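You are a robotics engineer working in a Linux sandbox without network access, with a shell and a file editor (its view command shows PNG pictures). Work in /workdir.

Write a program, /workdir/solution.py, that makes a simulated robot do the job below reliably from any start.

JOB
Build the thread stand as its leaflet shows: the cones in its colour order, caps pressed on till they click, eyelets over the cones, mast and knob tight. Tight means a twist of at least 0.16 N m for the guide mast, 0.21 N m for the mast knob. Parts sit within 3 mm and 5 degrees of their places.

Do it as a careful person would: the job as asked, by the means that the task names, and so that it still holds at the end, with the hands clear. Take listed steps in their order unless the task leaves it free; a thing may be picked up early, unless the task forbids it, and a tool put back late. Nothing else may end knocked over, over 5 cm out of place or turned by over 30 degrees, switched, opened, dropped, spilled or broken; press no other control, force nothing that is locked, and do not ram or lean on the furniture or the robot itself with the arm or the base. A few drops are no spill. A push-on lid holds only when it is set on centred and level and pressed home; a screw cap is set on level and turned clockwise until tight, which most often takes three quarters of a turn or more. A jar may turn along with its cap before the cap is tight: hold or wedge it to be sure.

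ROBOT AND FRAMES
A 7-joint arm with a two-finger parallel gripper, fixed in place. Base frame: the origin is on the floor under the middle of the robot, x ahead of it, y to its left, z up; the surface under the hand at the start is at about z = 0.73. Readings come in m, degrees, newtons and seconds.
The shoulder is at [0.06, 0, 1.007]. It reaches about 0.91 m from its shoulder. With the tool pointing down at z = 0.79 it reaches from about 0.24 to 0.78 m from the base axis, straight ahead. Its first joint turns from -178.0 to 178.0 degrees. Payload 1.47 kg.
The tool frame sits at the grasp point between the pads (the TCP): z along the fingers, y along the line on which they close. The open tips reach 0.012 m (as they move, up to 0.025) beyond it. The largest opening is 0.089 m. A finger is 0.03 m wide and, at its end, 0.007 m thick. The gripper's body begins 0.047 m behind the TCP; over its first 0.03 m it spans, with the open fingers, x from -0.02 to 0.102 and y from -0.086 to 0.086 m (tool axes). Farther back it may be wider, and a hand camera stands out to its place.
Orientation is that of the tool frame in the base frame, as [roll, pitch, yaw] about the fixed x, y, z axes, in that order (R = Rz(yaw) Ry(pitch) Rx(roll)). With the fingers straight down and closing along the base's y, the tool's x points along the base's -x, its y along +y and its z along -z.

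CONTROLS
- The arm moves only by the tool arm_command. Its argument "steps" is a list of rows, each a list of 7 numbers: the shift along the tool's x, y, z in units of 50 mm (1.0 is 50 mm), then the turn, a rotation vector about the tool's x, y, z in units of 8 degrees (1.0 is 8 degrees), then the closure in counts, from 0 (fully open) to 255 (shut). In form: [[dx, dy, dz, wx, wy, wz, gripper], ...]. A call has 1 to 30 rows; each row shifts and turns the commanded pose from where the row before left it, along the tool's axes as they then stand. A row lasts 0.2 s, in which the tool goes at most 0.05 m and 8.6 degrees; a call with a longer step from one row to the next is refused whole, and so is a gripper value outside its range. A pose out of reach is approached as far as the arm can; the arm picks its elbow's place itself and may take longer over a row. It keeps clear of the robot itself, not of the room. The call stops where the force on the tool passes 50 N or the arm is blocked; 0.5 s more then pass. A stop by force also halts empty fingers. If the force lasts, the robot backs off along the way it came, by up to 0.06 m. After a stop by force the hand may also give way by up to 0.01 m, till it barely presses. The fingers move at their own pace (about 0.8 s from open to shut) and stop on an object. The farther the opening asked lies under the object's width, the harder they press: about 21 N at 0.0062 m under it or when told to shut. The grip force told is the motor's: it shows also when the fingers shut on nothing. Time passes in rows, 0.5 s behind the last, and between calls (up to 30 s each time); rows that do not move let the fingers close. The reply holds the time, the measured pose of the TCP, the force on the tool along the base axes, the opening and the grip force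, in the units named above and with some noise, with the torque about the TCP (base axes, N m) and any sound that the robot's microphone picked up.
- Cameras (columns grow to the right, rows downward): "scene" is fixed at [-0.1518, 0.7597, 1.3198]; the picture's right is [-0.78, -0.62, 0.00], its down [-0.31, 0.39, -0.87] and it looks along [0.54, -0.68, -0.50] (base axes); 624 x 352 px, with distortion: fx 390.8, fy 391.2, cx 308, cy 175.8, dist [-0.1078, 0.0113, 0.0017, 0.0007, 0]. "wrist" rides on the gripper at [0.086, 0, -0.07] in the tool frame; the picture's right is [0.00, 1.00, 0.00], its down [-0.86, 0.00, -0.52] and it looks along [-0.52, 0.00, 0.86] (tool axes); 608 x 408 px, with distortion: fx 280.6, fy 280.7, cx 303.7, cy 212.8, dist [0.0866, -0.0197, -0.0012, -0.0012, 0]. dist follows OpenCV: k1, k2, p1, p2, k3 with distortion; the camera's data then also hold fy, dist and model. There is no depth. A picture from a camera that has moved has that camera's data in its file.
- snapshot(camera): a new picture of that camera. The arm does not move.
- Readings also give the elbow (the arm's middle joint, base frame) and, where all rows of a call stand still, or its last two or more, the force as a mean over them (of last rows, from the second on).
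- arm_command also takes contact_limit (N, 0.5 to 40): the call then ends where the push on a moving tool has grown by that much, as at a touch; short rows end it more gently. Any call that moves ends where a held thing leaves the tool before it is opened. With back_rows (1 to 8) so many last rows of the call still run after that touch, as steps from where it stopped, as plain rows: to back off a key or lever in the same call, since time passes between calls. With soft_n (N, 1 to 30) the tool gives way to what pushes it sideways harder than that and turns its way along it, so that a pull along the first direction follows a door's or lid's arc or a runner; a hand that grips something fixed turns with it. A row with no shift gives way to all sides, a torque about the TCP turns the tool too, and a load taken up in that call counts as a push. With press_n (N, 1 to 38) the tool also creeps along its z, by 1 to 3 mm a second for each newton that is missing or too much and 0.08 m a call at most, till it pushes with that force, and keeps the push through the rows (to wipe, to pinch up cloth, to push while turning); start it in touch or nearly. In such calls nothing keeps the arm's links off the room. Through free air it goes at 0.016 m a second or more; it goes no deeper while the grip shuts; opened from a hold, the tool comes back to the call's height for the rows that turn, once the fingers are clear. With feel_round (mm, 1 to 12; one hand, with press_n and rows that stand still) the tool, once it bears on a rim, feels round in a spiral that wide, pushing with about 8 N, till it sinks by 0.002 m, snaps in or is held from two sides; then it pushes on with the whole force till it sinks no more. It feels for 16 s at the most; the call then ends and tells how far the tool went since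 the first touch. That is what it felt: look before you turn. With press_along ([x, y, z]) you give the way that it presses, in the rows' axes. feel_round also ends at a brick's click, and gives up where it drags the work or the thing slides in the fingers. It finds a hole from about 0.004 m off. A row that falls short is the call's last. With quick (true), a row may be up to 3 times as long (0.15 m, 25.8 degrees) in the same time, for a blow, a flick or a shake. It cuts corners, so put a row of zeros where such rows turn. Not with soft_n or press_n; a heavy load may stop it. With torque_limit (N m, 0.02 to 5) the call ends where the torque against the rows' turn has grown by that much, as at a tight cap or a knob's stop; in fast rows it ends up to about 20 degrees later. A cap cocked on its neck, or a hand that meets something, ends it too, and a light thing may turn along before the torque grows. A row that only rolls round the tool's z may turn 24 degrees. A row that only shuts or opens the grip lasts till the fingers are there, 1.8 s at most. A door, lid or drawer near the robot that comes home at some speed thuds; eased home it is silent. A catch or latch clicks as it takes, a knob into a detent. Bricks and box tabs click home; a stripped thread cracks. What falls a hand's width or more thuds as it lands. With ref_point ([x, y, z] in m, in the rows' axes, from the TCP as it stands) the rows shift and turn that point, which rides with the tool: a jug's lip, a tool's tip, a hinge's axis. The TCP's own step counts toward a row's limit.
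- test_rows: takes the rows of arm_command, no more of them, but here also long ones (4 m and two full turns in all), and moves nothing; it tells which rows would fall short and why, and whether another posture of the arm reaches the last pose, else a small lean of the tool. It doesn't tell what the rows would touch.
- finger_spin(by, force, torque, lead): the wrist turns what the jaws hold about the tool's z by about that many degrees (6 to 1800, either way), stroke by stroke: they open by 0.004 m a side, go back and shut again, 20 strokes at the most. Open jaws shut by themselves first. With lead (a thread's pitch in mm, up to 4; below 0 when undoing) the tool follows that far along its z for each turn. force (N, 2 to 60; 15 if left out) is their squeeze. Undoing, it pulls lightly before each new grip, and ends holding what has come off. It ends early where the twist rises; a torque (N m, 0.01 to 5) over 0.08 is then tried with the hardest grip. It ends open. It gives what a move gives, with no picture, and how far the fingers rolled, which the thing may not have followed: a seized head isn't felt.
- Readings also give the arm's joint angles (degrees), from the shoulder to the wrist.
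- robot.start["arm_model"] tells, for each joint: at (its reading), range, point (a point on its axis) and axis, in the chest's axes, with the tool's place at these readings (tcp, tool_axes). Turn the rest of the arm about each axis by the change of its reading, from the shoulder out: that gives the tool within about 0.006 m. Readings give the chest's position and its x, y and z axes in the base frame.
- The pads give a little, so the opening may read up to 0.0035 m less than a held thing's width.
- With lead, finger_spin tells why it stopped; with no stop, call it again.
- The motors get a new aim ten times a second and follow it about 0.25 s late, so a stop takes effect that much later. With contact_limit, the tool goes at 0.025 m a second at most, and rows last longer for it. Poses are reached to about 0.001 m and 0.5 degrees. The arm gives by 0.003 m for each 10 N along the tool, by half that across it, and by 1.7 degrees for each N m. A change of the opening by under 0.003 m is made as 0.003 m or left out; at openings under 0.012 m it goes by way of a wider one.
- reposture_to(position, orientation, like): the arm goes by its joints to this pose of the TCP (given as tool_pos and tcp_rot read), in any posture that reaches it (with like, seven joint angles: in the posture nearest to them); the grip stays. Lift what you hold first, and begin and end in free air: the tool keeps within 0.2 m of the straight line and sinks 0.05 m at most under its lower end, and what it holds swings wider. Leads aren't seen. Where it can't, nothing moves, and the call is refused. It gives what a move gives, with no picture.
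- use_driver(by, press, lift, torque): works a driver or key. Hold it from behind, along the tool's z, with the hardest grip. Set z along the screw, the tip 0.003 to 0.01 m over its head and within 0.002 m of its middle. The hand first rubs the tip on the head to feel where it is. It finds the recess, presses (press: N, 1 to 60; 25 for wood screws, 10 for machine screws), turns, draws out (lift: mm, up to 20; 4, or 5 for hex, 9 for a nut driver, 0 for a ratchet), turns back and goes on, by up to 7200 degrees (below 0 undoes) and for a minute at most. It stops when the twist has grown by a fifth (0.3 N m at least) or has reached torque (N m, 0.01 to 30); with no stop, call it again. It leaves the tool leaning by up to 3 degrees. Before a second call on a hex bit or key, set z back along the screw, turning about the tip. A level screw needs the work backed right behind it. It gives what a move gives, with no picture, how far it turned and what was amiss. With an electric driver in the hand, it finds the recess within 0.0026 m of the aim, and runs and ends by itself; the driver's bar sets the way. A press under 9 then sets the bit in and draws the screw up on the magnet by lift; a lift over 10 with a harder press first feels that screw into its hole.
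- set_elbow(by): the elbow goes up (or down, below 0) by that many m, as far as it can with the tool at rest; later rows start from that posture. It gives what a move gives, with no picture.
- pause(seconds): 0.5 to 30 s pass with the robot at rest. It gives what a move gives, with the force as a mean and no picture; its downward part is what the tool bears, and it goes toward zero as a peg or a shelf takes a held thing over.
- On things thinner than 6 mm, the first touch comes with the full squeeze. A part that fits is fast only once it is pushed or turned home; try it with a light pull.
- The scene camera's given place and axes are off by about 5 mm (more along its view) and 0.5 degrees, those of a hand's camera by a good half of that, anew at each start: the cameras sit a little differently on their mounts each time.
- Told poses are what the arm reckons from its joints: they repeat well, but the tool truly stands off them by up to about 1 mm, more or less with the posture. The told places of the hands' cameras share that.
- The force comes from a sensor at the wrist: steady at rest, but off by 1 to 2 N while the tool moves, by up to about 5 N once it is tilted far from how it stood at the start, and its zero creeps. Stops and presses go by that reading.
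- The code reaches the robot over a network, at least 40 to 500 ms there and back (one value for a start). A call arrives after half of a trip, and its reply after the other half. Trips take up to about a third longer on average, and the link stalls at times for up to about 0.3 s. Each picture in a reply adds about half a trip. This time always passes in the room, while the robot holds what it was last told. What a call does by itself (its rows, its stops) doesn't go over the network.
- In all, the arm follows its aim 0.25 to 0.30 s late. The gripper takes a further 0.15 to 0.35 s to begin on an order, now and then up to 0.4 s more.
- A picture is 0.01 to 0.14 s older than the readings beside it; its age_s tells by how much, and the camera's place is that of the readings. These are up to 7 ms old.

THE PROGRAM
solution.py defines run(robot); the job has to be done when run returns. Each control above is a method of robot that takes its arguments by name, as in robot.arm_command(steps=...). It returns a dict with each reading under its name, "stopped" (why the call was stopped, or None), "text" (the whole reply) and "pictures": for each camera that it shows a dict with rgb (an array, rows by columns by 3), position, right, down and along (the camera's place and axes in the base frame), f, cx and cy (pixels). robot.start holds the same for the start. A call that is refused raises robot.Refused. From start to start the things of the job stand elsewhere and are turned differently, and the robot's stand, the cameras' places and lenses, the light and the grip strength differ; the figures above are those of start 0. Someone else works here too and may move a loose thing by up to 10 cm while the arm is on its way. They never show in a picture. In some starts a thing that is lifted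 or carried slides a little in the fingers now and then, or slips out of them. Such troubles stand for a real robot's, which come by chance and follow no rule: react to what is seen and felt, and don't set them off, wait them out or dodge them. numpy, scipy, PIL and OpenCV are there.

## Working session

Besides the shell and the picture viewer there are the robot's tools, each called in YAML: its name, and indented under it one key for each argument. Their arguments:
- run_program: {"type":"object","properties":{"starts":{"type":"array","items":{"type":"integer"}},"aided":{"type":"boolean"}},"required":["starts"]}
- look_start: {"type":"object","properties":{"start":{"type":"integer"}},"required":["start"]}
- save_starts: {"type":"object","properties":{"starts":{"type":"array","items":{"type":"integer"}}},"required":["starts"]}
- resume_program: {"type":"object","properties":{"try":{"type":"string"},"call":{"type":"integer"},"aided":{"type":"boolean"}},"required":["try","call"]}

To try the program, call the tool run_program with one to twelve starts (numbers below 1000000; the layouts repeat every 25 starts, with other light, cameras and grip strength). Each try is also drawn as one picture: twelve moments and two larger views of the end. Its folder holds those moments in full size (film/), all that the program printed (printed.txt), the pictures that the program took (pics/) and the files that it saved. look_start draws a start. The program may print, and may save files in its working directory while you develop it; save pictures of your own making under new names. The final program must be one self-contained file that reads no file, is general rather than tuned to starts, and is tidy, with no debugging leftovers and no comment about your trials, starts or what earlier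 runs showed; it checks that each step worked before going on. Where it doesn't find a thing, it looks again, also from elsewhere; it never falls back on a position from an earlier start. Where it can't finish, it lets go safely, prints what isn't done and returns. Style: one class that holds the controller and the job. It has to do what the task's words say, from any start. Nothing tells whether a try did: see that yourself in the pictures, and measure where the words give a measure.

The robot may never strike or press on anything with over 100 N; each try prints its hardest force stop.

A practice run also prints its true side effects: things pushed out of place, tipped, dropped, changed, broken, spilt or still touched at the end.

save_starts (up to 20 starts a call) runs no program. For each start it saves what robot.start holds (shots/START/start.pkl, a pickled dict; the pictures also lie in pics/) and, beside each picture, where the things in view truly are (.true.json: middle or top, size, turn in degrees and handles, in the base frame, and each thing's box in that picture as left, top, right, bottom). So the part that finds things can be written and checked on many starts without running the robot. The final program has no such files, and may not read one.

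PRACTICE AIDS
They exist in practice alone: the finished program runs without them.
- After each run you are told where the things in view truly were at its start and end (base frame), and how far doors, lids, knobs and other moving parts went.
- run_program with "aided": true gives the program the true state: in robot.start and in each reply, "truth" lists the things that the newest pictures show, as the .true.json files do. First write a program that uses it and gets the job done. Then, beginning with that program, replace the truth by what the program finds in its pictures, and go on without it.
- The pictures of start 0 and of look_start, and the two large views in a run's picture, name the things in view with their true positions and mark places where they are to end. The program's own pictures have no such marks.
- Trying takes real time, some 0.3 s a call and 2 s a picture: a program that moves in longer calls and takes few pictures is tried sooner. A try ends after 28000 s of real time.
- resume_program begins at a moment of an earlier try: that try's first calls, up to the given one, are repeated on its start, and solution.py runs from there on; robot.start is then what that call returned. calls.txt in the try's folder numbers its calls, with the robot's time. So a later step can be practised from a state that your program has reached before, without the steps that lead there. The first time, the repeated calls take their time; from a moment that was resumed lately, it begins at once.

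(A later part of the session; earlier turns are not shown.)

```bash
cd /workdir && cat src/c_arm.py && sed -n 1,260p src/d_job.py
```

```text
# ---------------------------------------------------------------- the arm

def tool_axes(bearing, lean):
    """Orientations in which the camera looks along a bearing and the hand leans the same way."""
    return turned(np.multiply.outer(bearing, UP)) @ turned(np.multiply.outer(lean, [0.0, 1.0, 0.0])) @ TOOL_DOWN


def to_polar(positions, rotations):
    """Tool poses as radius, azimuth, height, the camera's bearing against the azimuth, and the lean (x, y)."""
    arm = positions - SHOULDER
    swing = facing(-rotations[..., 2])
    bearing = heading(-(np.swapaxes(swing, -1, -2) @ rotations)[..., 0])
    return np.stack([np.hypot(arm[..., 0], arm[..., 1]), heading(arm), arm[..., 2], (bearing - heading(arm)) % 360,
                     *rotation_vector(swing).T[:2]], -1)


def from_polar(rows):
    radius, azimuth, height, wrist, lean_x, lean_y = rows.T
    return (SHOULDER + radius[:, None] * level_axes(azimuth) + height[:, None] * UP,
            turned(np.c_[lean_x, lean_y, 0 * lean_x]) @ tool_axes(azimuth + wrist, 0.0))


def arm_frames(arm, joints):
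    """For rows of joint angles: a point on each joint's axis, these axes, and the tool's poses."""
    shift, rotation = np.zeros((len(joints), 3)), np.tile(np.eye(3), (len(joints), 1, 1))
    points, axes = [], []
    for point, axis, change in zip(arm.points, arm.axes, (joints - arm.at).T):
        points.append(shift + rotation @ point)
        axes.append(rotation @ axis)
        rotation = rotation @ turned(change[:, None] * axis)
        shift = points[-1] - rotation @ point
    return np.stack(points, 1), np.stack(axes, 1), (shift + rotation @ arm.tool[0], rotation @ arm.tool[1])


def solve_arm(arm, positions, rotations):
    """Joint angles for tool poses with the elbow up, the joints' places, and which poses are well within reach."""
    polar = to_polar(positions, rotations)
    joints = np.array([0, 10, 0, 100, 0, 70, 180.0]) + np.outer(polar[:, 1], np.eye(7)[0]) - np.outer(polar[:, 3], np.eye(7)[6])
    for _ in range(16):
        points, axes, (tcp, tool) = arm_frames(arm, joints)
        miss = np.c_[(positions - tcp) / 300, np.radians(rotation_vector(rotations @ tool.transpose(0, 2, 1)))]
        effect = np.concatenate([np.cross(axes, tcp[:, None] - points) / 300, axes], 2)
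        effect[:, 2] = 0
        step = effect @ np.linalg.solve(effect.transpose(0, 2, 1) @ effect + 1e-3 * np.eye(6), miss[..., None])
        joints += np.degrees(step[..., 0]).clip(-20, 20)
    within = ((joints > arm.ranges[:, 0] + 6) & (joints < arm.ranges[:, 1] - 6)).all(1)
    return joints, points, within & (np.abs(miss).max(1) < 0.003) & (joints[:, 3] > 38) & (joints[:, 5] > 20)


# ---------------------------------------------------------------- the fixed things

def match_base(views):
    """The base's pose from two of its holes and its outline, or None."""
    z = TABLE_Z + MAT_THICKNESS + BASE_THICKNESS
    positions, rotations = [], []
    for view in views:
        dots = on_level(view, dark_dots(view, z, 12.2), z)
        for first, second in np.argwhere(np.abs(np.linalg.norm(dots[:, None] - dots, axis=-1) - 76) < 7):
            rotation = turned(UP * (heading(dots[first] - dots[second]) - 90))
            positions += [dots[first] - rotation @ hole for hole in HOLES[:3]]
            rotations += [rotation] * 3
    if not positions:
        return None
    positions, rotations = np.array(positions), np.array(rotations)
    best = np.argmax(match(BASE, positions, rotations, views, 2.5)[0] + match(PLATE, positions, rotations, views, 5)[0])
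    pose = climb(BASE, (positions[best], rotations[best]), views, [1.5, 1.5, 4, 0, 0, 1])
    outline, shown = match(PLATE, pose[0][None], pose[1][None], views, 4)
    return pose if quality(BASE, pose, views) > 0.8 and shown[0] > 330 and outline[0] > 0.4 * shown[0] else None


def match_shift(things, views):
    """The motion along the table that fits these pairs of shape and pose clearly better to the pictures, or None."""
    random, centre, best = np.random.default_rng(0), things[0][1][0], np.zeros(3)
    for k in range(8):
        moves = np.vstack([np.zeros(3), best, best + random.normal(size=(200 if k else 4000, 3)) * [22, 22, 2.5] * 0.5 ** k / (1 + bool(k))])
        turns = turned(moves[:, 2:] * UP)
        shifts = centre + moves * [1, 1, 0] - turns @ centre
        support = sum(match(shape, shifts + turns @ pose[0], turns @ pose[1], views, 4 * 0.7 ** k)[0] for shape, pose in things)
        best = moves[support.argmax()]
    return (shifts[support.argmax()], turns[support.argmax()]) if support.max() > 1.3 * support[0] + 50 else None


def match_mat(base, views):
    """Points on the mat's top, from the four edges round the base."""
    centre, distances, reaches = np.array([-55, 0, -BASE_THICKNESS]), np.arange(100, 520.0), []
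    for rotation in spun(base, [0, 90, 180, 270])[1]:
        support, _ = match(MAT_EDGE, placed(base, centre) + distances[:, None] * rotation[:, 0],
                           np.tile(rotation, (len(distances), 1, 1)), views)
        reaches.append(distances[np.convolve(support, [1, 2, 3, 2, 1], 'same').argmax()])
    return placed(base, box_points(centre - [*reaches[2:], 0], centre + [*reaches[:2], 0], 1.4))


def match_leaflet(base, views):
    grid = np.stack(np.meshgrid(np.arange(80, 240, 8), np.arange(-160, 161, 10), np.arange(-24, 25, 3)), -1).reshape(-1, 3)
    positions = placed(base, np.c_[grid[:, :2], np.full(len(grid), -BASE_THICKNESS - MAT_THICKNESS)])
    rotations = turned(grid[:, 2:] * UP) @ base[1]
    best = match(LEAFLET, positions, rotations, views, 5)[0].argmax()
    return climb(LEAFLET, (positions[best], rotations[best]), views, [5, 5, 0, 0, 0, 2])


def read_colours(leaflet, view):
    """The cones' colours from left to right in the leaflet's picture, or None where it is not plain to see."""
    pixels = project(view, placed(leaflet, LEAFLET_CONES))
    free = sample(view.free, pixels, cv2.INTER_NEAREST) > 0
    sideways = {colour: LEAFLET_CONES[free & (sample(layer(view, colour)[..., 3], pixels) > 1.5), 1] for colour in COLOURS}
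    if min(len(ys) for ys in sideways.values()) < 40:
        return None
    order = sorted(COLOURS, key=lambda colour: -np.median(sideways[colour]))
    return order if np.all(np.abs(np.diff([np.median(sideways[colour]) for colour in order]) + 19) < 7) else None


# ---------------------------------------------------------------- the controller and the job

# Where the survey looks, in the base's frame: x, y, the camera's bearing, the hand's lean.
SURVEY = ((-80, -20, -90, 0), (-60, -170, -90, 10), (37, -300, 180, 15), (37, 0, 180, 15), (37, 300, 180, 15),
          (-60, 200, 90, 10))
SEARCH_ORDER = (*COLOURS, 'cap', 'knob', 'guide', 'mast', 'seat', 'pin')
BEARINGS = np.arange(0, 360, 10.0)
# Ways to take a part, from the safest down: the hand's clearance, how much wider than the part it opens, the least
# bite, and how far off centre and askew the grip may be.
ROOMY = Record(clearance=4, spare=17, bite=2, offsets=[0.0], rolls=[0.0])
NARROW = altered(ROOMY, clearance=2, spare=10)
CRAMPED = Record(clearance=1, spare=8, bite=-1, offsets=[0.0, -10, 10], rolls=[0.0, -13, 13])
WORKSPACE = 630.0  # The hand stays this near the base to either side: a wall may stand at the table's end.


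class ThreadStandBuilder:
    """Moves the arm, keeps a model of the table, and builds the stand. A step that goes wrong raises RuntimeError."""

    def __init__(self, robot):
        self.robot = robot
        self.troubles = RuntimeError, robot.Refused
        model = robot.start['arm_model']
        chest = np.array(robot.start['chest position']) * 1000, np.array(robot.start['chest axes']).T
        self.arm = Record(at=np.array(model['at']), ranges=np.array(model['range']),
                          points=placed(chest, np.array(model['point']) * 1000), axes=unit(np.array(model['axis']) @ chest[1].T),
                          tool=compose(chest, (np.array(model['tcp']) * 1000, np.array(model['tool_axes']).T)))
        self.read(robot.start)
        self.closure = 0
        self.clicked = False
        self.mount = np.zeros(3), np.eye(3)
        self.base = self.leaflet = self.mat = self.held = None
        self.floor = self.ground = np.full(MAP_SIZE, TABLE_Z + 280, np.float32)
        self.parts = [Record(kind=kind, shape=SHAPES[kind], handling=HANDLING[kind], pose=None, fitted=False)
                      for kind in SEARCH_ORDER for _ in range(4 if kind in ('cap', 'seat', 'pin') else 1)]
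        self.stands = []
        self.surveys = self.refusals = 0
        self.missed = []
        self.failed_picks = []
        self.first_views = []

    # ------------------------------------------------------------ moving

    def read(self, reply):
        self.tool = np.array(reply['tool_pos']) * 1000, Rotation.from_euler('xyz', reply['tcp_rot'], degrees=True).as_matrix()
        self.force = np.array(reply.get('mean force', reply['contact_force']))
        self.opening = reply['opening'] * 1000
        self.joints = np.array(reply['joint angles'])
        self.stopped = reply['stopped'] or ''
        self.report = reply['text']

    def send(self, steps, **limits):
        """Runs rows of (shift, turn) in the tool's axes. Tells whether one of the limits ended them."""
        rows = [[*(np.asarray(step, float) / [50, 50, 50, 8, 8, 8]).tolist(), self.closure] for step in steps]
        for first in range(0, len(rows), 30):
            self.read(self.robot.arm_command(steps=rows[first:first + 30], **limits))
            self.clicked |= 'snap' in self.report
            if self.stopped:
                break
        if self.held and (self.opening < 4 or 'left the tool' in self.stopped):
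            part, self.held = self.held, None
            part.pose = compose(self.tool, part.grasp)
            raise RuntimeError(f'the {part.kind} slipped out of the fingers')
        if self.stopped and not limits:
            raise RuntimeError(f'the arm was stopped: {self.stopped}')
        return bool(self.stopped)

    def set_opening(self, opening):
        self.closure = int(np.clip(round((88.9 - opening) / 0.349), 0, 255))

    def grip(self, opening):
        self.set_opening(opening)
        self.send([np.zeros(6)])

    def shift(self, vector, step=10.0, **limits):
        count = int(np.linalg.norm(vector) / step) + 1
        return self.send([np.r_[vector @ self.tool[1] / count, 0, 0, 0]] * count, **limits)

    def wrist(self):
        """The camera's bearing against the azimuth, counted as the last joint has it."""
        joint = 180 - self.joints[6]
        return joint + wrapped(to_polar(*self.tool)[3] - joint)

    def route(self, goal):
        """The arc round the robot from the tool to a pose, as rows of polar poses."""
        start, end = to_polar(*self.tool), to_polar(*goal)
        start[3] = self.wrist()
        if abs(wrapped(end[3] - start[3])) < 8:
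            end[3] = start[3] + wrapped(end[3] - start[3])
        return np.linspace(start, end, 70)

    def follow(self, route, step, **limits):
        """Goes along a route, easing in and out."""
        def steps(rows):
            positions, rotations = from_polar(rows)
            return np.c_[np.einsum('ni,nij->nj', np.diff(positions, axis=0), rotations[:-1]),
                         rotation_vector(rotations[:-1].transpose(0, 2, 1) @ rotations[1:])]

        way = np.r_[0, np.cumsum((np.linalg.norm(steps(route).reshape(-1, 2, 3), axis=2) / [step, 7.5]).max(1) + 1e-6)]
        count = int(way[-1]) + 1
        marks = np.cumsum(np.r_[0, 0.5, np.ones(count - 1), 0.5] if count > 1 else [0, 1]) / count * way[-1]
        return self.send(steps(np.transpose([np.interp(marks, way, column) for column in route.T])), **limits)

    def glide(self, goal, step=25.0, **limits):
        return self.follow(self.route(goal), step, **limits)

    def clear_route(self, goal):
        """The lowest route that passes over everything and is within reach. It may begin and end above the poses."""
        widest = max(self.opening, 88.9 - 0.349 * self.closure)
        points = np.vstack([hand_points(widest), box_points((-15, -widest / 2, 23), (15, widest / 2, 24), 8)])
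        if self.held:
            points = np.vstack([points, placed(self.held.grasp, self.held.shape.sparse)])
        heights, options = widened(np.maximum(self.heights(), self.base[0][2] + 5), 14), []
        for bow in (0, -50, -100, -160, 50):
            route = self.route(goal)
            route[:, 0] += bow * np.sin(np.linspace(0, np.pi, len(route)))
            positions, rotations = from_polar(route)
            need = route[:, 2] + lift_needed(positions, rotations, points, heights, 16)
            way = np.r_[0, np.cumsum(np.linalg.norm(np.diff(positions + rotations @ CAMERA, axis=0), axis=1))]
            route[:, 2] = (need - 1.5 * (np.abs(way - way[:, None]) - 20).clip(0)).max(1)
            short = ~solve_arm(self.arm, *from_polar(route[::4]))[2] | (route[::4, 0] < 270)
            options.append((route[:, 2].mean() + route[:, 2].max() + abs(bow) / 3 + 30 * short.sum(), route))
        return min(options, key=lambda option: option[0])[1]

    def is_over(self, pose):
        """Whether the hand has only to go up or down to reach a pose, but for a little."""
        return (np.linalg.norm((self.tool[0] - pose[0])[:2]) < 10 and np.sum(self.tool[1] * pose[1]) > 2.85 and
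                abs(np.ptp(self.route(pose)[:, 3])) < 90)

    def travel(self, goal):
        """Goes up as far as the things on the way ask, across, and down to a pose."""
        for _ in range(4):
            if not self.is_over(goal):
                route = self.clear_route(goal)
                if route[0, 2] > self.tool[0][2] + 3:
                    self.shift(UP * (route[0, 2] - self.tool[0][2]), 30)
                    route += np.outer(np.linspace(1, 0, len(route)) ** 4, self.route(goal)[0] - route[0])
                self.follow(route, 40)
            if self.is_over(goal):
                if np.linalg.norm(self.tool[0] - goal[0]) > 2 or np.sum(self.tool[1] * goal[1]) < 2.999:
                    self.glide(goal)
                return
        raise RuntimeError('the arm fell short of a pose')

    def unwind(self):
        """Brings the elbow back over the arm, high above the table."""
        self.shift(UP * max(1090 - self.tool[0][2], 0), 30)
        azimuth = to_polar(*self.tool)[1]
        wrist = np.clip(self.wrist(), 70, 290)
        position = SHOULDER + 450 * level_axes([azimuth])[0] + 1100 * UP
        self.read(self.robot.reposture_to(position=(position / 1000).tolist(),
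                                          orientation=[180.0, 0.0, float(wrapped(azimuth + wrist + 180))],
                                          like=[float(azimuth), 0, 0, 100, 0, 80, float(180 - wrist)]))

    # ------------------------------------------------------------ room and reach

    def heights(self, without=None):
        """The height map of all that stands on the table."""
        return raised(self.ground, *(placed(part.pose, part.shape.dense) for part in self.parts
                                     if part.pose and part is not without and part is not self.held))

    def rate(self, positions, rotations, opening, maps):
        """For tool poses: how much higher the hand has to be, and a cost that is infinite out of reach."""
        points = hand_points(opening)
        margins = np.clip((fingertip(opening) - points[:, 2]) / 8, 2, 7)
        lifts = lift_needed(positions, rotations, points, maps.near, margins)
        positions = positions + lifts[:, None] * UP
        world = positions[:, None] + points @ rotations.transpose(0, 2, 1)
        index = cells(world)
        crowding = sum(np.sqrt((wide[index] + 1 > world[..., 2]).sum(1)) * weight for wide, weight in zip(maps.wide, (1.0, 0.4)))
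        joints, places, reached = solve_arm(self.arm, positions, rotations)
        forearm = places[:, 3:4] + np.linspace(0, 1, 12)[:, None] * (places[:, 4:5] - places[:, 3:4])
        reached &= (forearm[..., 2] - 65 > maps.arm[cells(forearm)]).all(1)
        reached &= np.linalg.norm((world - SHOULDER)[..., :2], axis=-1).min(1) > 125
        reached &= np.abs((world - self.base[0]) @ self.base[1][:, 1]).max(1) < WORKSPACE
        strain = (np.abs(joints[:, 6]) - 140).clip(0) / 5 + (35 - joints[:, 5]).clip(0) / 5 + (62 - joints[:, 3]).clip(0) / 3
        return lifts, np.where(reached, crowding + strain, np.inf)

    def maps(self, heights, others=None, reach=4):
        """Height maps widened for the hand's least and its comfortable clearance, and for the forearm's."""
        others = heights if others is None else others
        return Record(near=widened(heights, reach), wide=[widened(others, 8), widened(others, 14)],
                      arm=cv2.dilate(heights, np.ones((55, 55), np.uint8)))

    def upright_at(self, point, opening):
        """The best pose with the fingers straight down and the TCP over this point."""
        positions, rotations = np.tile(point, (len(BEARINGS), 1)), tool_axes(BEARINGS, 0.0)
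        lifts, costs = self.rate(positions, rotations, opening, self.maps(self.heights()))
        return point, rotations[np.argmin(costs + lifts + np.abs(to_polar(positions, rotations)[:, 3] - self.wrist()) / 90)]

    # ------------------------------------------------------------ looking

    def snap(self):
        return make_view(self.robot.snapshot(camera='wrist')['pictures']['wrist'], self.tool, self.opening, self.mount)

    def look_at(self, point, distance, bearing, lean=0.0, subject=None):
        """Takes a picture of a point, as nearly from the wanted side as room and reach allow."""
        turns, tips = (grid.ravel() for grid in np.meshgrid(np.arange(-180, 180, 15.0), [0, 15, -15, 30, -30]))
        rotations = tool_axes(bearing + turns, lean + tips)
        eyes = point - rotations @ unit(np.array([-0.36, 0, 1])) * distance
        positions = eyes - rotations @ CAMERA
        heights = self.heights(subject)
        lifts, costs = self.rate(positions, rotations, 89, self.maps(self.heights() + 16, reach=14))
        sight = point + np.linspace(0.12, 0.9, 60)[:, None] * (eyes + lifts[:, None] * UP - point)[:, None]
        hidden = (widened(heights, 8)[cells(sight)] > sight[..., 2]).any(1)
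        costs += np.abs(turns) / 15 + np.abs(tips) / 8 + lifts / 12 + 8 * hidden
        best = np.argmin(costs)
        if np.isinf(costs[best]):
            return self.look_at(point + unit((SHOULDER - point) * [1, 1, 0]) * 60, distance, bearing, lean, subject)
        self.set_opening(89)
        self.travel((positions[best] + UP * lifts[best], rotations[best]))
        return self.snap()

    def look_round(self, point, distance, count, subject=None):
        """Pictures of a point from several sides, beginning at the side that the wrist is nearest to."""
        wrists = np.linspace(75, 285, 3)[:count]
        wrists = wrists if self.wrist() < 180 else 360 - wrists
        return [self.look_at(point, distance, heading(point - SHOULDER) + wrist, 0, subject) for wrist in wrists]

    def find_base(self):
        """Looks round from where the hand is, since the room beyond the table is not known."""
        view = make_view(self.robot.start['pictures']['wrist'], self.tool, self.opening, self.mount)
        self.unwind()
        azimuth = to_polar(*self.tool)[1]
        for swing, wrist in ((0, 270), (0, 180), (0, 90), (12, 60), (12, 300), (-12, 300), (-12, 60), (0, 120), (0, 240)):
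            self.base = match_base([view])
            if self.base:
                return
            self.glide([axis[0] for axis in from_polar(np.array([[460, azimuth + swing, 1090, wrist, 0, 0]]))], 40)
            view = self.snap()
        raise RuntimeError('the base is not in sight')

    def survey(self):
        """Pictures of the whole table, from other sides each time."""
        bearing = heading(self.base[1][:, 0]) + (0, 30, -30)[self.surveys % 3]
        self.surveys += 1
        places = SURVEY if self.wrist() > 180 else SURVEY[::-1]
        return [self.look_at(placed(self.base, (x, y, -BASE_THICKNESS)), 430, bearing + turn, lean) for x, y, turn, lean in places]

    def calibrate(self, views, rise):
        """Fits the camera's mount and the base's pose to the base's holes; its height may be off by about rise."""
        self.base, self.mount = refine(BASE, self.base, views, [20, 20, rise, 0.01, 0.01, 5], mount=self.mount,
                                       reaches=(8, 6, 4, 3, 2, 1.5, 1.5))
        if quality(BASE, self.base, views) < 0.8:
            raise RuntimeError('the holes of the base do not agree between the pictures')

    def chart(self):
        """Draws the height maps of what parts can lie on, and of all that stays where it is."""
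        table = np.full(MAP_SIZE, self.base[0][2] - BASE_THICKNESS - MAT_THICKNESS, np.float32)
        level = self.base[0][2] - BASE_THICKNESS
        self.mat[:, 2] = level
        clouds = {kind: [placed((np.r_[pose[0][:2], level], pose[1]), STANDS[kind]) for other, pose in self.stands if other == kind]
                  for kind in STANDS}
        self.floor = raised(table, self.mat, placed(self.base, PLATE.dense), *clouds['guide'])
        self.ground = raised(self.floor, placed(self.leaflet, LEAFLET.dense), *clouds['pin'], *clouds['mast'])

    def feel_base(self):
        """Takes the base's height from a touch with the shut fingers."""
        self.set_opening(0)
```

```bash
cd /workdir && sed -n 260,590p src/d_job.py
```

```text
        self.set_opening(0)
        self.travel(self.upright_at(placed(self.base, (12, 0, fingertip(0) + 18)), 0))
        if not self.shift(-UP * 32, 2.5, contact_limit=3):
            raise RuntimeError('the fingers did not touch the base')
        self.base[0][2] = self.tool[0][2] - fingertip(0)
        self.shift(UP * 20)

    def explore(self):
        """Finds the base, the surroundings and the parts, and returns the cones' order."""
        self.find_base()
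        self.base[0][2] = TABLE_Z + MAT_THICKNESS + BASE_THICKNESS
        views = self.survey()
        self.calibrate(views, 1.0)
        self.mat, self.leaflet = match_mat(self.base, views), match_leaflet(self.base, views)
        self.chart()
        self.locate(views)
        views += self.confirm_pins(views)
        if not all(part.pose for part in self.parts):
            views += self.survey()
            self.locate(views)
        bearing = heading(self.base[1][:, 0])
        turns = (60, -70) if self.wrist() < 180 else (-70, 60)
        close = [self.look_at(self.base[0], 200, bearing + turns[0], -20)]
        self.feel_base()
        close.append(self.look_at(self.base[0], 200, bearing + turns[1], -20))
        self.calibrate(views + close, 0.1)
        self.first_views = views
        for part in self.parts:
            if part.pose:
                part.pose = refine(part.shape, part.pose, views, [3, 3, 1, 0.5, 0.5, 1])
        self.stands = [(part.kind, part.pose if part.kind == 'guide' else (part.pose[0], self.base[1]))
                       for part in self.parts if part.pose and part.kind in STANDS]
        self.chart()
        return self.read_leaflet(views + close)

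    def confirm_pins(self, views):
        """Finds the pins anew with closer pictures, which it returns: steel shows poorly, and they stand in the way."""
        pins = [part for part in self.parts if part.kind == 'pin' and part.pose]
        if not pins:
            return []
        closer = self.look_round(np.median([pin.pose[0] for pin in pins], 0) + 70 * UP, 330, 3)
        for pin in pins:
            pin.pose = None
        self.locate(views + closer)
        return closer

    def follow_board(self):
        """Looks whether the board has been shifted, and moves the model along with it."""
        views = self.look_round(self.base[0] + 40 * UP, 360, 2)
        fitted = [(part.shape, part.pose) for part in self.parts if part.fitted]
        shift = match_shift([(PLATE, self.base), (BASE, self.base), *fitted], views)
        if shift:
            for part in self.parts:
                if part.pose and self.floor[cells(part.pose[0])] > self.mat[0, 2] - 1:
                    part.pose = compose(shift, part.pose)
            self.base, self.mat = compose(shift, self.base), placed(shift, self.mat)
            self.stands = [(kind, compose(shift, pose)) for kind, pose in self.stands]
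            self.chart()

    def read_leaflet(self, views):
        for turn in (None, 35, -35, 60, -60):
            if turn is not None:
                patch = placed(self.leaflet, LEAFLET_CONES.mean(0))
                views = [self.look_at(patch, 280, heading(self.leaflet[1][:, 0]) + turn, -15)]
            orders = [order for order in (read_colours(self.leaflet, view) for view in views) if order]
            if orders and orders.count(orders[0]) == len(orders):
                return orders[0]
        raise RuntimeError('the leaflet could not be read')

    def spots(self, centre, reach, step):
        """Places round a centre where a part could rest."""
        offsets = np.arange(-reach, reach + 1, step)
        spots = centre + np.stack(np.meshgrid(offsets, offsets, 0), -1).reshape(-1, 3)
        spots = spots[self.on_table(spots)]
        spots[:, 2] = self.floor[cells(spots)]
        return spots

    def on_table(self, points):
        local, sheet = placed(inverse(self.base), points), placed(inverse(self.leaflet), points)
        return ((np.abs(local[:, 0] + 10) < 235) & (np.abs(local[:, 1]) < 560) &
                ((sheet[:, 0] < -4) | (np.abs(sheet[:, 1]) > 214)))

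    def find(self, kind, views, spots, wanted, others, shunned=()):
        """The best poses for parts of a kind over these spots: at rest or, failing that, caught on other things."""
        shape = SHAPES[kind]
        taken = [*((part.shape, part.pose) for part in others if kind in STANDS or part.kind != 'pin'), *shunned]
        poses = search(shape, views, guesses(kind, views, spots, self.ground), wanted, taken)
        if shape.paint == 'steel' or sum(quality(shape, pose, views) > (0.9 if kind == 'guide' else 0.74) for pose in poses) == wanted:
            return poses
        heights = raised(self.ground, *(placed(part.pose, part.shape.dense) for part in others))
        things = [*others, Record(kind='leaflet', shape=LEAFLET, pose=self.leaflet)]
        unlike = covered(views, [thing for thing in things if thing.shape.paint == shape.paint])
        if kind == 'guide':
            tilted = [fallen_guide(unlike, spots, heights)]
        else:
            spread = [3, 3, 5] + [400 / (shape.length + 2 * shape.radius)] * 3
            tilted = [climb(shape, pose, views, spread) for pose in search(shape, views, [caught(kind, unlike, spots, heights)], wanted, taken)]
        return apart(shape, poses + [pose for pose in tilted if quality(shape, pose, views) > 0.7], views, wanted)

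    def locate(self, views, centre=None, reach=620):
        """Searches the pictures for the parts that are missing."""
        centre = self.base[0] if centre is None else centre
        spots = self.spots(centre, reach, 4.0)
        for kind in SEARCH_ORDER:
            missing = [part for part in self.parts if part.kind == kind and not part.pose]
            if not missing or not len(spots):
                continue
            shape, others = SHAPES[kind], [part for part in self.parts if part.pose]
            seen = covered(views, [part for part in others if part.kind in COLOURS and shape.paint != 'white'])
            poses = self.find(kind, seen, spots, len(missing), others, self.mirages(shape))
            if shape.paint == 'steel' and self.first_views:
                rods = fallen_rods(kind, seen, self.base[0][2] - BASE_THICKNESS + 6, self.ground,
                                   lambda points: self.on_table(points) & (np.abs(points - centre).max(1) < reach + 50))
                taken = [(part.shape, part.pose) for part in others] + self.mirages(shape)
                poses += search(shape, seen, rods, len(missing), taken, self.first_views)
                poses.sort(key=lambda pose: -quality(shape, pose, seen))
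            for part, pose in zip(missing, poses):
                part.pose = pose

    def mirages(self, shape):
        """The poses at which a part was looked for in vain more than once."""
        poses = [pose for other, pose in self.missed if other is shape]
        return [(shape, pose) for pose in poses if sum(np.linalg.norm(pose[0] - other[0]) < 15 for other in poses) > 1]

    def recover(self, part, centre, goal):
        """Looks for a part that is not where it was: round a centre, on its counterpart, and all over the table."""
        part.pose = None
        centre = np.r_[centre[:2], self.base[0][2] - BASE_THICKNESS]
        for reach in (170, 620):
            views = self.look_round(centre, 340, 3) if reach < 200 else self.survey()
            if reach < 200 and np.linalg.norm((centre - goal[0])[:2]) < 60:
                part.pose = self.find_on_counterpart(part, goal, self.look_at_place(part, goal), 0.72)
            doubted = [(other, other.pose) for other in self.parts if other.pose and not other.fitted and other is not part and
                       np.abs(other.pose[0] - centre).max() < reach - 20 and quality(other.shape, other.pose, views) < 0.6]
            for other, _ in doubted:
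                other.pose = None
            self.locate(views, centre, reach)
            for other, pose in doubted:
                other.pose = other.pose or pose
            if part.pose:
                return
        self.missed.clear()

    def examine(self, part, views):
        """Takes a loose part's exact pose from close pictures."""
        shape, pose = part.shape, part.pose
        if quality(shape, pose, views) < 0.7:
            others = [other for other in self.parts if other.pose and other is not part]
            spots = self.spots(placed(pose, shape.middle), 18, 3.0)
            poses = [pose, *search(shape, views, [spun(pose, [0.0])], 1, [(other.shape, other.pose) for other in others])]
            if len(spots) and (shape.paint != 'steel' or pose[1][2, 2] > 0.9):
                poses += self.find(part.kind, views, spots, 1, others)
            pose = apart(shape, poses, views, 1)[0]
        pose = settle_any_way(part.kind, pose, views, self.floor)
        if quality(shape, pose, views) < 0.6:
            self.missed.append((shape, part.pose))
            raise RuntimeError(f'the {part.kind} is not where it was')
        part.pose = pose

    def rests_squarely(self, part):
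        under = widened(self.floor, 6)[cells(placed(part.pose, part.shape.sparse))]
        lowest = -widened(-self.floor, 6)[cells(placed(part.pose, part.shape.sparse))]
        return part.pose[1][2, 2] > 0.97 and (part.kind in STANDS or under.max() - lowest.min() < 3)

    def look_at_place(self, part, goal):
        return self.look_round(placed(goal, part.shape.middle), 220, 2, part)

    def find_on_counterpart(self, part, goal, views, least):
        """The pose in which the pictures show a part at its place or on the way down to it, or None."""
        shape, handling = part.shape, part.handling
        if part.kind in ('seat', *COLOURS):
            shape = altered(shape, marks=shape.marks[:0])
        views = covered(views, [other for other in self.parts if other.fitted and other.kind in COLOURS and other is not part])
        rises = np.arange(0, min(handling.rim - handling.home, 30) - 2, 1.0)
        support, _ = match(shape, lifted(goal, rises)[0], np.tile(goal[1], (len(rises), 1, 1)), views, 1.5)
        pose = lifted(goal, rises[np.argmax(support - 0.1 * np.abs(support).max() * (rises > 2))])
        if part.kind == 'guide':
            pose = self.measure_guide(pose, views)
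        pose = refine(shape, pose, views, [0.5, 0.5, 3] + [3 if part.kind == 'guide' else 0.5] * 3)
        return pose if quality(shape, pose, views) > least else None

    def measure_guide(self, goal, views):
        """The pose of the guide, which can swing round the mast."""
        shape, swings = SHAPES['guide'], spun(goal, np.arange(-60, 60.1, 1.0))
        best = match(shape, *swings, views, 2.0)[0].argmax()
        return refine(shape, (goal[0], swings[1][best]), views, [0.5, 0.5, 1, 0.5, 2, 2], goal[1])

    # ------------------------------------------------------------ planning grasps

    def pick_options(self, part, hold, leans, room, maps, wrist):
        """For each lean of the hand against the part's axis, the best way to take it by a hold."""
        poses = [part.pose]
        if part.kind == 'pin':
            poses.append(end_for_end(part.shape, part.pose))
        for pose, lean in ((pose, lean) for pose in poses for lean in leans):
            level = heading(pose[1].T @ UP) if abs(pose[1][2, 2]) < 0.9999 else 0.0
            spins = level + BEARINGS if part.kind != 'guide' else [180.0, 0.0] if leans is ANY_LEAN else [180.0]
            spins, offsets, rolls = (grid.ravel() for grid in np.meshgrid(spins, room.offsets, room.rolls))
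            frames = spun((pose[0], pose[1] @ hold.axes), spins)[1]
            square = frames @ tool_axes(0.0, lean)
            rotations = square @ turned(np.outer(rolls, [1.0, 0, 0]))
            usable = (np.abs(square[:, 2, 1]) < (0.7 if part.kind == 'guide' else 0.2)) & (rotations[:, 2, 2] < -0.4)
            if not usable.any():
                continue
            frames, square, rotations, offsets = frames[usable], square[usable], rotations[usable], offsets[usable]
            point = placed(pose, hold.point)
            positions = point - rotations[:, :, 2] * (fingertip(hold.width) - hold.bite) - rotations[:, :, 0] * offsets[:, None]
            lifts, costs = self.rate(positions, rotations, hold.width + room.spare, maps)
            across, bites = offsets - lifts * rotations[:, 2, 0], hold.bite + lifts * rotations[:, 2, 2]
            costs[(np.abs(across) > 13) | (bites < room.bite)] = np.inf
            costs += (np.abs(across) / 2 + 6 * (1 - bites / hold.bite) + 20 * np.abs(rotations[:, 2, 1]) +
                      np.abs(to_polar(positions, rotations)[:, 3] - wrist) / 60 + abs(lean) / 4)
            for position, rotation in self.failed_picks:
                costs += 12 * (np.linalg.norm(positions - position, axis=1) < 30) * (np.sum(rotations * rotation, (1, 2)) > 2.9)
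            best = np.argmin(costs)
            if np.isfinite(costs[best]):
                tool = positions[best] + UP * lifts[best], rotations[best]
                axes = square[best].T @ (pose[1] if part.kind == 'guide' else frames[best])
                yield Record(cost=costs[best], pick=tool, grasp=(placed(inverse(tool), point) - axes @ hold.point, axes),
                             hold=hold, opening=hold.width + room.spare)

    def place_option(self, part, option, goal, maps, fitting):
        """The best turn of the hand for bringing a held part to a goal: cost, tool pose, and the lift it needs."""
        shape, grasp = part.shape, option.grasp
        frames = turned(np.multiply.outer([0.0] if fitting and part.kind == 'guide' else BEARINGS, UP)) @ goal[1]
        feet, rotations = placed(goal, shape.middle) - frames @ shape.middle, frames @ grasp[1].T
        positions = feet - rotations @ grasp[0]
        lifts, costs = self.rate(positions, rotations, option.hold.width + 12, maps)
        if fitting:
            most_lift = 90 if part.kind == 'seat' else 1.5
        else:
            most_lift = 9 if shape.length < 30 or goal[1][2, 2] < 0.5 else 1
            costs[lift_needed(feet, frames, shape.sparse, maps.wide[1], 0) > 2] = np.inf
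            if part.kind == 'guide' and goal[1][2, 2] < -0.9:  # It is turned over next, from the side of its hub.
                costs -= 15 * (frames[:, :, 0] @ unit(goal[0] - self.base[0]) - 1)
        wrist = 325 if fitting and part.kind in TWISTS else to_polar(*option.pick)[3]
        costs += np.where(lifts > most_lift, np.inf, lifts / 6) + np.abs(to_polar(positions, rotations)[:, 3] - wrist) / 60
        best = np.argmin(costs)
        return costs[best], (positions[best], rotations[best]), lifts[best]

    def plan(self, part, choices, wrist, fitting):
        """The best way to take a part and bring it to a goal of the first list of choices that allows one, or None."""
        heights, others = self.heights(), self.heights(part)
        there, options = self.maps(others), {}
        holds, leans = (part.handling.holds[:1], part.handling.leans) if fitting else (part.handling.holds, ANY_LEAN)
        turns = [(goals, room) for goals in choices for room in (ROOMY, NARROW)]
        for goals, room in turns + [(goals, CRAMPED) for goals in choices if not fitting]:
            if id(room) not in options:
                here = self.maps(heights, others, room.clearance)
                options[id(room)] = sorted((option for hold in holds for option in self.pick_options(part, hold, leans, room, here, wrist)),
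                                           key=lambda option: option.cost)
            best = Record(cost=np.inf)
            for option, goal in ((option, goal) for option in options[id(room)] for goal in goals):
                if option.cost < best.cost and (goal[1] @ option.grasp[1][2])[2] < -0.3:
                    extra, place, lift = self.place_option(part, option, goal, there, fitting)
                    if option.cost + extra < best.cost:
                        best = altered(option, cost=option.cost + extra, place=place, lift=lift, fitting=fitting)
            if np.isfinite(best.cost):
                return best
        return None

    def plan_fitting(self, part, goal, wrist):
        return self.plan(part, [[goal]], wrist, True)

    def free_spots(self, part):
        """Places on the mat with room round them, in easy reach, and not where the part is now."""
        flat = (np.abs(self.heights(part) - self.mat[0, 2]) < 1).astype(np.uint8)
        room = cv2.distanceTransform(flat, cv2.DIST_L2, 5) * MAP_CELL
        spots = self.mat[::97]
        away = np.linalg.norm((spots - placed(part.pose, part.shape.middle))[:, :2], axis=1)
        merit = (np.minimum(room[cells(spots)], 80) - away / 20 - 40 * (away < 40) -
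                 np.abs(np.linalg.norm((spots - SHOULDER)[:, :2], axis=1) - 470) / 10)
        first = spots[np.argmax(merit)]
        return first, spots[np.argmax(merit - 100 * (np.linalg.norm(spots - first, axis=1) < 150))]

    def plan_tidying(self, part, wrist):
        """A way to set a part down on a free spot: as nearly upright as the hand can turn it, or else as it lies."""
        shape, tilt = part.shape, angle_between(UP, part.pose[1][:, 2])
        rests = [rest for rest in (20, 40, 60, 85) if rest < tilt - 30] if shape.length < 30 else []
        rests = [90] if part.kind == 'pin' else [0, *rests, *([angle_between(UP, resting_axes(part.kind, 360)[0]), 180] if tilt > 45 else [])]
        spots, choices = self.free_spots(part), []
        for rest in rests:
            either_way = rest % 180 and (part.kind != 'guide' or rest < 70)
            rotations = turned(np.outer([-rest, rest] if either_way else [-rest], [0.0, 1.0, 0.0]))
            choices.append([(spot + UP * depth_below_middle(shape, rotation) - rotation @ shape.middle, rotation)
                            for rotation in rotations for spot in spots])
        return self.plan(part, choices, wrist, False)

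    # ------------------------------------------------------------ handling parts

    def hover_over(self, pose, least):
        """Goes above a pose, at least so high, and takes a picture."""
        points = hand_points(88.9 - 0.349 * self.closure if not self.held else self.opening)
        lift = lift_needed(pose[0][None], pose[1][None], points, widened(self.heights(), 4 if self.held else 10), 10)[0]
        self.travel(lifted(pose, max(lift, least)))
        return self.snap()

    def approach(self, part, goal):
        """Looks at a loose part from the side and from above its grip. Returns the plan to take it by, or None."""
        middle, distance, wrist = placed(part.pose, part.shape.middle), 170 + part.shape.length / 2, self.wrist()
        plan = self.rests_squarely(part) and self.plan_fitting(part, goal, wrist)
        if plan:
            wrist = to_polar(*plan.pick)[3]
            side = min((side for side in (wrist - 80, wrist + 80) if 55 < side < 305), key=lambda side: abs(side - self.wrist()))
            views = [self.look_at(middle, distance, heading(middle - SHOULDER) + side, 0, part)]
        else:
            views = self.look_round(middle, distance + 20, 2, part)
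            self.examine(part, views)
            plan = self.plan_fitting(part, goal, wrist) or self.plan_tidying(part, wrist)
        for _ in range(3):
            if not plan:
                break
            self.set_opening(plan.opening)
            view = self.hover_over(plan.pick, 45)
            views = [*(views[:2] if quality(part.shape, part.pose, [view]) > 0.4 else ()), view]
            self.examine(part, views)
            plan = self.plan_fitting(part, goal, self.wrist()) or self.plan_tidying(part, self.wrist())
            if plan and self.is_over(plan.pick):
                break
        return plan

    def take(self, part, plan):
        """Goes down on a part and grips it."""
        self.failed_picks.append(plan.pick)
        self.set_opening(plan.opening)
        self.travel(lifted(plan.pick, max(self.tool[0][2] - plan.pick[0][2], 20)))
        if self.glide(plan.pick, 5, contact_limit=4):
            self.shift(UP * 0.7)
        if self.tool[0][2] > plan.pick[0][2] + 4:
            raise RuntimeError(f'the fingers met something above the {part.kind}')
        self.grip(0)
```

```bash
cd /workdir && sed -n 590,920p src/d_job.py
```

```text
        self.grip(0)
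        if not -5 < self.opening - plan.hold.width < 4:
            raise RuntimeError(f'the fingers did not close on the {part.kind}')
        self.failed_picks.pop()
        point = placed(compose(inverse(self.tool), compose(plan.pick, plan.grasp)), plan.hold.point) * [1, 0, 1]
        part.grasp = point - plan.grasp[1] @ plan.hold.point, plan.grasp[1]
        part.slid, part.pivot, part.taken_at = 0.0, plan.hold.point, compose(self.tool, part.grasp)
        part.pitch_doubt = 0.4 if self.rests_squarely(part) else min(3.0, 120 / part.shape.length)
        self.held = part

    def release(self):
        part, self.held = self.held, None
        part.pose = compose(self.tool, part.grasp)
        self.grip(self.opening + 12)

    def check_hold(self, view):
        """Takes the held part's pose in the fingers from a picture. One picture tells little about distance, so the
        likeliest changes come first: none, a slide downward, and the guide's tipping."""
        part, axes = self.held, self.tool[1]
        shape, before = CLOSE_SHAPES[part.kind], compose(self.tool, part.grasp)
        pivot = placed(before, part.pivot)

        def moved(shifts, tips):
            turns = turned(np.multiply.outer(tips, axes[:, 1]))
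            return pivot + turns @ (before[0] - pivot) + shifts, turns @ before[1]

        def fit(start, slack, pitch):
            pose = refine(shape, start, [view], [slack, 0.4, slack, 0.3, pitch, 0.3], axes, reaches=(2.5, 1.5, 1.5))
            return evidence(shape, pose, [view]) + painted(pose[0][None], pose[1][None])[0], pose

        def painted(positions, rotations):
            return 0.4 * match(part.shape, positions, rotations, [view], 1.0)[0].clip(0) * (part.kind in ('cap', 'knob'))

        farthest = 42 if part.kind == 'pin' else min(24, shape.length * 0.6)
        moves = [(drop, 0.0) for drop in np.arange(-np.floor(part.slid), farthest)]
        moves += [(drop, tip) for drop in (0, 3) for tip in range(-24, 25, 3)] * (part.kind == 'guide')
        fits = []
        for drop, tip in moves:
            merit, pose = fit(moved(-UP * drop, tip), 0.7, 1.5 if tip else part.pitch_doubt)
            fits.append((merit - min(2 * abs(drop), 4) - min(abs(tip), 7), drop, pose))
        others = np.random.default_rng(0).normal(size=(9000, 4)) * np.repeat([[2, 0, 2, 2], [6, 0, 18, 7], [6, 0, 18, 1]], 3000, 0)
        others = others[(np.abs(others[:, 0]) < 14) & (others[:, 2] < farthest) & (others[:, 2] > -40)]
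        poses, sizes = moved(others[:, :3] @ axes.T, others[:, 3]), np.linalg.norm(others, axis=1)
        support = match(altered(shape, painted=-np.inf), *poses, [view])[0] + 2 * painted(*poses) - sizes / 5
        for k in np.argsort(-support)[:24]:
            merit, pose = fit((poses[0][k], poses[1][k]), 1.5, 2.0)
            fits.append((0.85 * merit - 3 - sizes[k] / 8, -part.slid, pose))
        _, drop, pose = max(fits, key=lambda fit: fit[0])
        part.slid += drop
        part.grasp = compose(inverse(self.tool), pose)

    def upright_hold(self, plan, foot):
        """The tool pose that gives the held part the orientation that the plan meant, with its foot at a point."""
        wanted, now = plan.place[1] @ plan.grasp[1], plan.place[1] @ self.held.grasp[1]
        turn = wanted @ now.T
        if self.held.kind != 'guide':
            turn = turned(unit(np.cross(now[:, 2], wanted[:, 2])) * angle_between(now[:, 2], wanted[:, 2]))
        return foot - turn @ plan.place[1] @ self.held.grasp[0], turn @ plan.place[1]

    def set_down(self, plan):
        self.check_hold(self.hover_over(plan.place, 35))
        place = self.upright_hold(plan, placed(plan.place, plan.grasp[0]))
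        self.glide(lifted(place, 15 + plan.lift), 10, contact_limit=3)
        self.glide(lifted(place, plan.lift if plan.lift > 1 else -3), 2.5, contact_limit=3)
        self.release()
        self.shift(UP * 30, 8)

    # ------------------------------------------------------------ fitting parts

    def aim(self, part, goal, view):
        """Where the axis is on which a part goes, by the picture from above it."""
        if part.kind in ('mast', 'pin'):
            base = refine(BASE, self.base, [view], [1, 1, 0.1, 0.01, 0.01, 0.05])
            return placed(compose(base, inverse(self.base)), goal[0])
        if part.kind in COLOURS:
            return goal[0]
        shape, foot, sway = {'seat': (SHAPES['pin'], -20, 0.3), 'cap': (PIN_END, -20, 0.3)}.get(part.kind, (SHAPES['mast'], 0, 0.05))
        seen = covered([view], [other for other in self.parts if other.kind == 'guide' and other.fitted] +
                       [altered(part, pose=compose(self.tool, part.grasp))])
        pose = refine(shape, (np.r_[goal[0][:2], self.base[0][2] + foot], np.eye(3)), seen, [0.6, 0.6, 0.2, sway, sway, 0.01],
                      reaches=(2.5, 1.5, 1.5))
        return placed(pose, UP * shape.length) if quality(shape, pose, seen) > 0.55 else goal[0]

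    def foot(self):
        """Where the held part's foot is, with its height counted from the base's top."""
        return placed(self.tool, self.held.grasp[0]) - UP * self.base[0][2]

    def enter(self, axis, lowest):
        """Pecks with the held part round an axis until it goes on, down to the height lowest at most.
        Tells whether it did."""
        handling = self.held.handling
        offsets = np.stack(np.meshgrid(*[np.arange(-3, 3.1, 0.2)] * 2), -1)
        spread = np.sum(offsets ** 2, -1)
        odds = np.exp(-spread / 0.8) + 0.03 * np.exp(-spread / 5)
        for _ in range(12):
            target = axis[:2] + offsets.reshape(-1, 2)[cv2.GaussianBlur(odds, (0, 0), 1.7).argmax()]
            for _ in range(3):
                miss = target - self.foot()[:2]
                if np.linalg.norm(miss) > 0.7:
                    self.shift(np.r_[miss, 0], contact_limit=6)
            self.shift(np.r_[(target - self.foot()[:2]) / 2, handling.rim - 3 - self.foot()[2]], 2, contact_limit=handling.push)
            if not self.stopped:
                self.shift(UP * (lowest - self.foot()[2]), 4, contact_limit=handling.push)
            if not self.stopped and lowest < handling.home:
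                raise RuntimeError(f'the {self.held.kind} met nothing at its place')
            if self.is_on():
                return True
            if self.foot()[2] > handling.rim + 2 or self.foot()[2] < handling.rim - 4.5:
                self.check_hold(self.snap())
                if self.is_on() or self.foot()[2] > handling.rim + handling.guide_in + 6:
                    return self.is_on()
            odds *= 1 - 0.9 * np.exp(-(np.sum((axis[:2] + offsets - self.foot()[:2]) ** 2, -1) / 0.3) ** 2)
            self.shift(UP * (3 + np.clip(handling.rim - self.foot()[2], 0, 4)))
        return False

    def is_on(self):
        return self.foot()[2] < self.held.handling.entered

    def run_down(self, part, most):
        """Turns the gripped part clockwise, stroke by stroke, until it is snug or has turned so far."""
        self.held, axis, width = None, part.pose[0], part.handling.holds[0].width
        while True:
            count = int(min(self.wrist() - 35, most) / 24)
            most -= 24 * count
            if self.send([(0, 0, THREAD_PITCH / 15, 0, 0, 24)] * count, torque_limit=0.12) or most < 24:
                return
            self.grip(width + 10)
            self.send([(0, 0, 0, 0, 0, -24)] * int((335 - self.wrist()) / 24))
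            self.glide((np.r_[axis[:2], self.tool[0][2]], tool_axes(heading(-self.tool[1][:, 0]), 0.0)))
            self.grip(0)
            if self.opening < width - 5:
                raise RuntimeError(f'the {part.kind} came off')

    def tighten(self, part):
        self.run_down(part, 3000)
        for twist in TWISTS[part.kind]:
            self.read(self.robot.finger_spin(by=120, force=20, torque=twist, lead=THREAD_PITCH))
            self.set_opening(part.handling.holds[0].width + 14)
            if 'rose to the t' in self.report:
                return
        raise RuntimeError(f'the {part.kind} did not get tight')

    def square_guide(self, within):
        """Swings the guide by an end of its bar until the eyelets are over the cones."""
        goal = compose(self.base, (STUD + UP * HANDLING['guide'].home, np.eye(3)))
        for _ in range(4):
            view = self.look_at(placed(goal, (-60, 0, 13)), 230, heading(goal[1][:, 0]) + 180)
            swing = wrapped(heading(self.measure_guide(goal, [view])[1][:, 0]) - heading(goal[1][:, 0]))
            if abs(swing) < within:
                return
            ends = np.array([(-60, y, fingertip(18) + 4) for y in (100, 100, -100, -100)])
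            rotations = tool_axes(heading(goal[1][:, 0]) + np.array([90.0, -90, 90, -90]), 0.0)
            best = np.argmin(sum(self.rate(placed(goal, ends), rotations, 45, self.maps(self.heights()))))
            way = [(goal[0] + turn @ goal[1] @ ends[best], turn @ rotations[best])
                   for turn in turned(np.outer(np.linspace(swing, 0, int(abs(swing) / 6) + 2), UP))]
            self.set_opening(45)
            self.travel(lifted(way[0], 30))
            if not self.glide(way[0], 5, contact_limit=3):
                self.grip(0)
                for pose in way[1:]:
                    self.glide(pose, 4, contact_limit=8)
                self.grip(40)
            self.shift(UP * 30, 10)
        if abs(swing) > 2.5:
            raise RuntimeError('the guide does not stay over the cones')

    def screw_knob(self, knob, free_turn):
        """Runs the knob down till the guide lies level but is still free, squares the guide, and tightens."""
        self.run_down(knob, free_turn)
        gripped = self.tool
        self.grip(45)
        self.shift(UP * 40, 12)
        self.square_guide(0.7)
        above = np.r_[knob.pose[0][:2], gripped[0][2]], tool_axes(to_polar(*gripped)[1] + 270, 0.0)
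        self.set_opening(46)
        self.travel(lifted(above, 30))
        self.glide(above, 5, contact_limit=4)
        self.grip(0)
        self.tighten(knob)
        self.shift(UP * 40, 12)
        self.square_guide(1.0)

    def press(self, most):
        """Pushes straight down in small steps till a click, and eases off again."""
        start, rest = self.tool[0], self.force
        for _ in range(12):
            if self.clicked or (self.force - rest)[2] > most or self.tool[0][2] < start[2] - 5:
                break
            self.shift(np.r_[(start - self.tool[0])[:2], -1.5], 1)
        self.shift(np.r_[(start - self.tool[0])[:2] - 0.15 * (self.force - rest)[:2], 0.3 * (self.force - rest)[2]], 3)

    def press_on(self, cap):
        if not self.clicked:
            self.press(21)
        self.release()
        if not self.clicked:
            self.shift(UP * 30)
            self.grip(0)
            self.travel(self.upright_at(cap.pose[0] + UP * (cap.shape.length + fingertip(0) + 18), 0))
            if self.shift(-UP * 26, 2.5, contact_limit=3):
                self.press(36)
        if not self.clicked:
            raise RuntimeError('a cap did not click')

    def put_on(self, part, plan, goal):
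        """Brings the held part onto its counterpart."""
        handling, level = part.handling, self.base[0][2]
        clear = handling.rim + handling.guide_in
        for _ in range(2):
            view = self.hover_over(lifted(plan.place, clear - handling.home), handling.hover - handling.guide_in)
            self.check_hold(view)
            axis = self.aim(part, goal, view)
            if part.kind == 'pin':
                self.glide(self.upright_hold(plan, np.r_[axis[:2], level + 20]), 5, contact_limit=3)
                self.check_hold(self.snap())
            self.glide(self.upright_hold(plan, np.r_[axis[:2], level + clear + 6]), 5, contact_limit=3)
            self.clicked = False
            if self.enter(axis, handling.home + plan.lift if plan.lift > 1.5 else handling.home - 12):
                return
            self.shift(UP * max(clear + 20 - self.foot()[2], 45), 5)
        self.refusals += 1
        raise RuntimeError(f'the {part.kind} would not go on')

    # ------------------------------------------------------------ the job

    def attempt(self, part, goal):
        """One go at fitting a part. It may only get it into a better position."""
        off = part.pose[0] - goal[0]
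        begun = np.linalg.norm(off[:2]) < 3 and off[2] < part.handling.rim - part.handling.home and part.pose[1][2, 2] > 0.99
        if begun and off[2] < 2.5 and part.kind not in ('cap', *TWISTS):
            part.pose, part.fitted = goal, True
            return
        plan = self.plan_fitting(part, goal, self.wrist()) if begun else self.approach(part, goal)
        if not plan:
            print(f'There is no way to take the {part.kind} as it lies.')
            return self.parts.sort(key=lambda other: other is part)
        self.take(part, plan)
        if begun:
            self.shift(-UP * (off[2] + 2), 3, contact_limit=6)
        else:
            self.shift(UP * 30, 8)
            if not plan.fitting:
                self.set_down(plan)
                return self.recover(part, placed(part.pose, part.shape.middle), goal)
            self.put_on(part, plan, goal)
        part.pose = compose(self.tool, part.grasp)
        if part.kind == 'knob':
            self.screw_knob(part, 0 if begun else KNOB_FREE_TURN)
        elif part.kind == 'mast':
            self.tighten(part)
        elif part.kind == 'cap':
            self.press_on(part)
        else:
            self.release()
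        part.pose = goal
        self.shift(UP * 45, 12)
        part.fitted = self.sits(part, goal, [self.snap()]) or self.sits(part, goal, self.look_at_place(part, goal))
        if not part.fitted:
            raise RuntimeError(f'the {part.kind} does not sit at its place')

    def sits(self, part, goal, views):
        pose = self.find_on_counterpart(part, goal, views, 0.6)
        return bool(pose) and np.abs(pose[0] - goal[0]).max() < 3

    def let_go(self):
        """Puts back what the hand still holds, and lifts the open hand clear."""
        try:
            if self.held:
                back = compose(self.held.taken_at, inverse(self.held.grasp))
                self.travel(lifted(back, 40))
                self.glide(lifted(back, -3), 3, contact_limit=3)
        except self.troubles as trouble:
            print(f'A part could not be put back, as {trouble}.')
            if self.held:
                self.shift(-UP * 300, 4, contact_limit=3)
        if self.held:
            self.release()
        else:
            self.grip(self.opening + 14)
        self.shift(UP * 40, 10, contact_limit=20)

    def step(self, kind, place):
        """Fits one part of a kind at a place on the base, trying again and looking for it as need be."""
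        self.failed_picks, self.clicked, self.refusals, troubled = [], False, 0, False
        part = self.next_part(kind)
        for _ in range(12):
            try:
                if troubled:
                    self.let_go()
                if abs(self.joints[2]) > 40:
                    self.unwind()
                if troubled:
                    self.follow_board()
                goal = compose(self.base, (place + UP * HANDLING[kind].home, np.eye(3)))
                if troubled or not part.pose:
                    self.recover(part, placed(part.pose, part.shape.middle) if part.pose else goal[0], goal)
                part, troubled = part if part.pose and troubled else self.next_part(kind), False
                if part.pose:
                    self.attempt(part, goal)
            except self.troubles as trouble:
                print(f'Trying again, as {trouble}.')
                troubled = True
            if part.fitted or self.refusals > 3:
                break
        if not part.fitted:
            raise RuntimeError(f'the {kind} could not be fitted')

    def next_part(self, kind):
        return min((part for part in self.parts if part.kind == kind and not part.fitted), key=lambda part: not part.pose)

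    def steps(self, colours):
        return [('mast', STUD), *((kind, hole) for kind in ('pin', 'seat') for hole in HOLES), *zip(colours, HOLES),
                *(('cap', hole) for hole in HOLES), ('guide', STUD), ('knob', STUD)]

    def build(self):
        try:
            for kind, place in self.steps(self.explore()):
                self.step(kind, place)
            print('The thread stand is built.')
        except self.troubles as trouble:
            print(f'Stopped, as {trouble}. Not fitted:', ', '.join(part.kind for part in self.parts if not part.fitted))
        try:
            self.let_go()
            self.shift(UP * max(1080 - self.tool[0][2], 0), 30)
        except self.troubles as trouble:
            print(f'The hand is not clear, as {trouble}.')


def run(robot):
    ThreadStandBuilder(robot).build()
```

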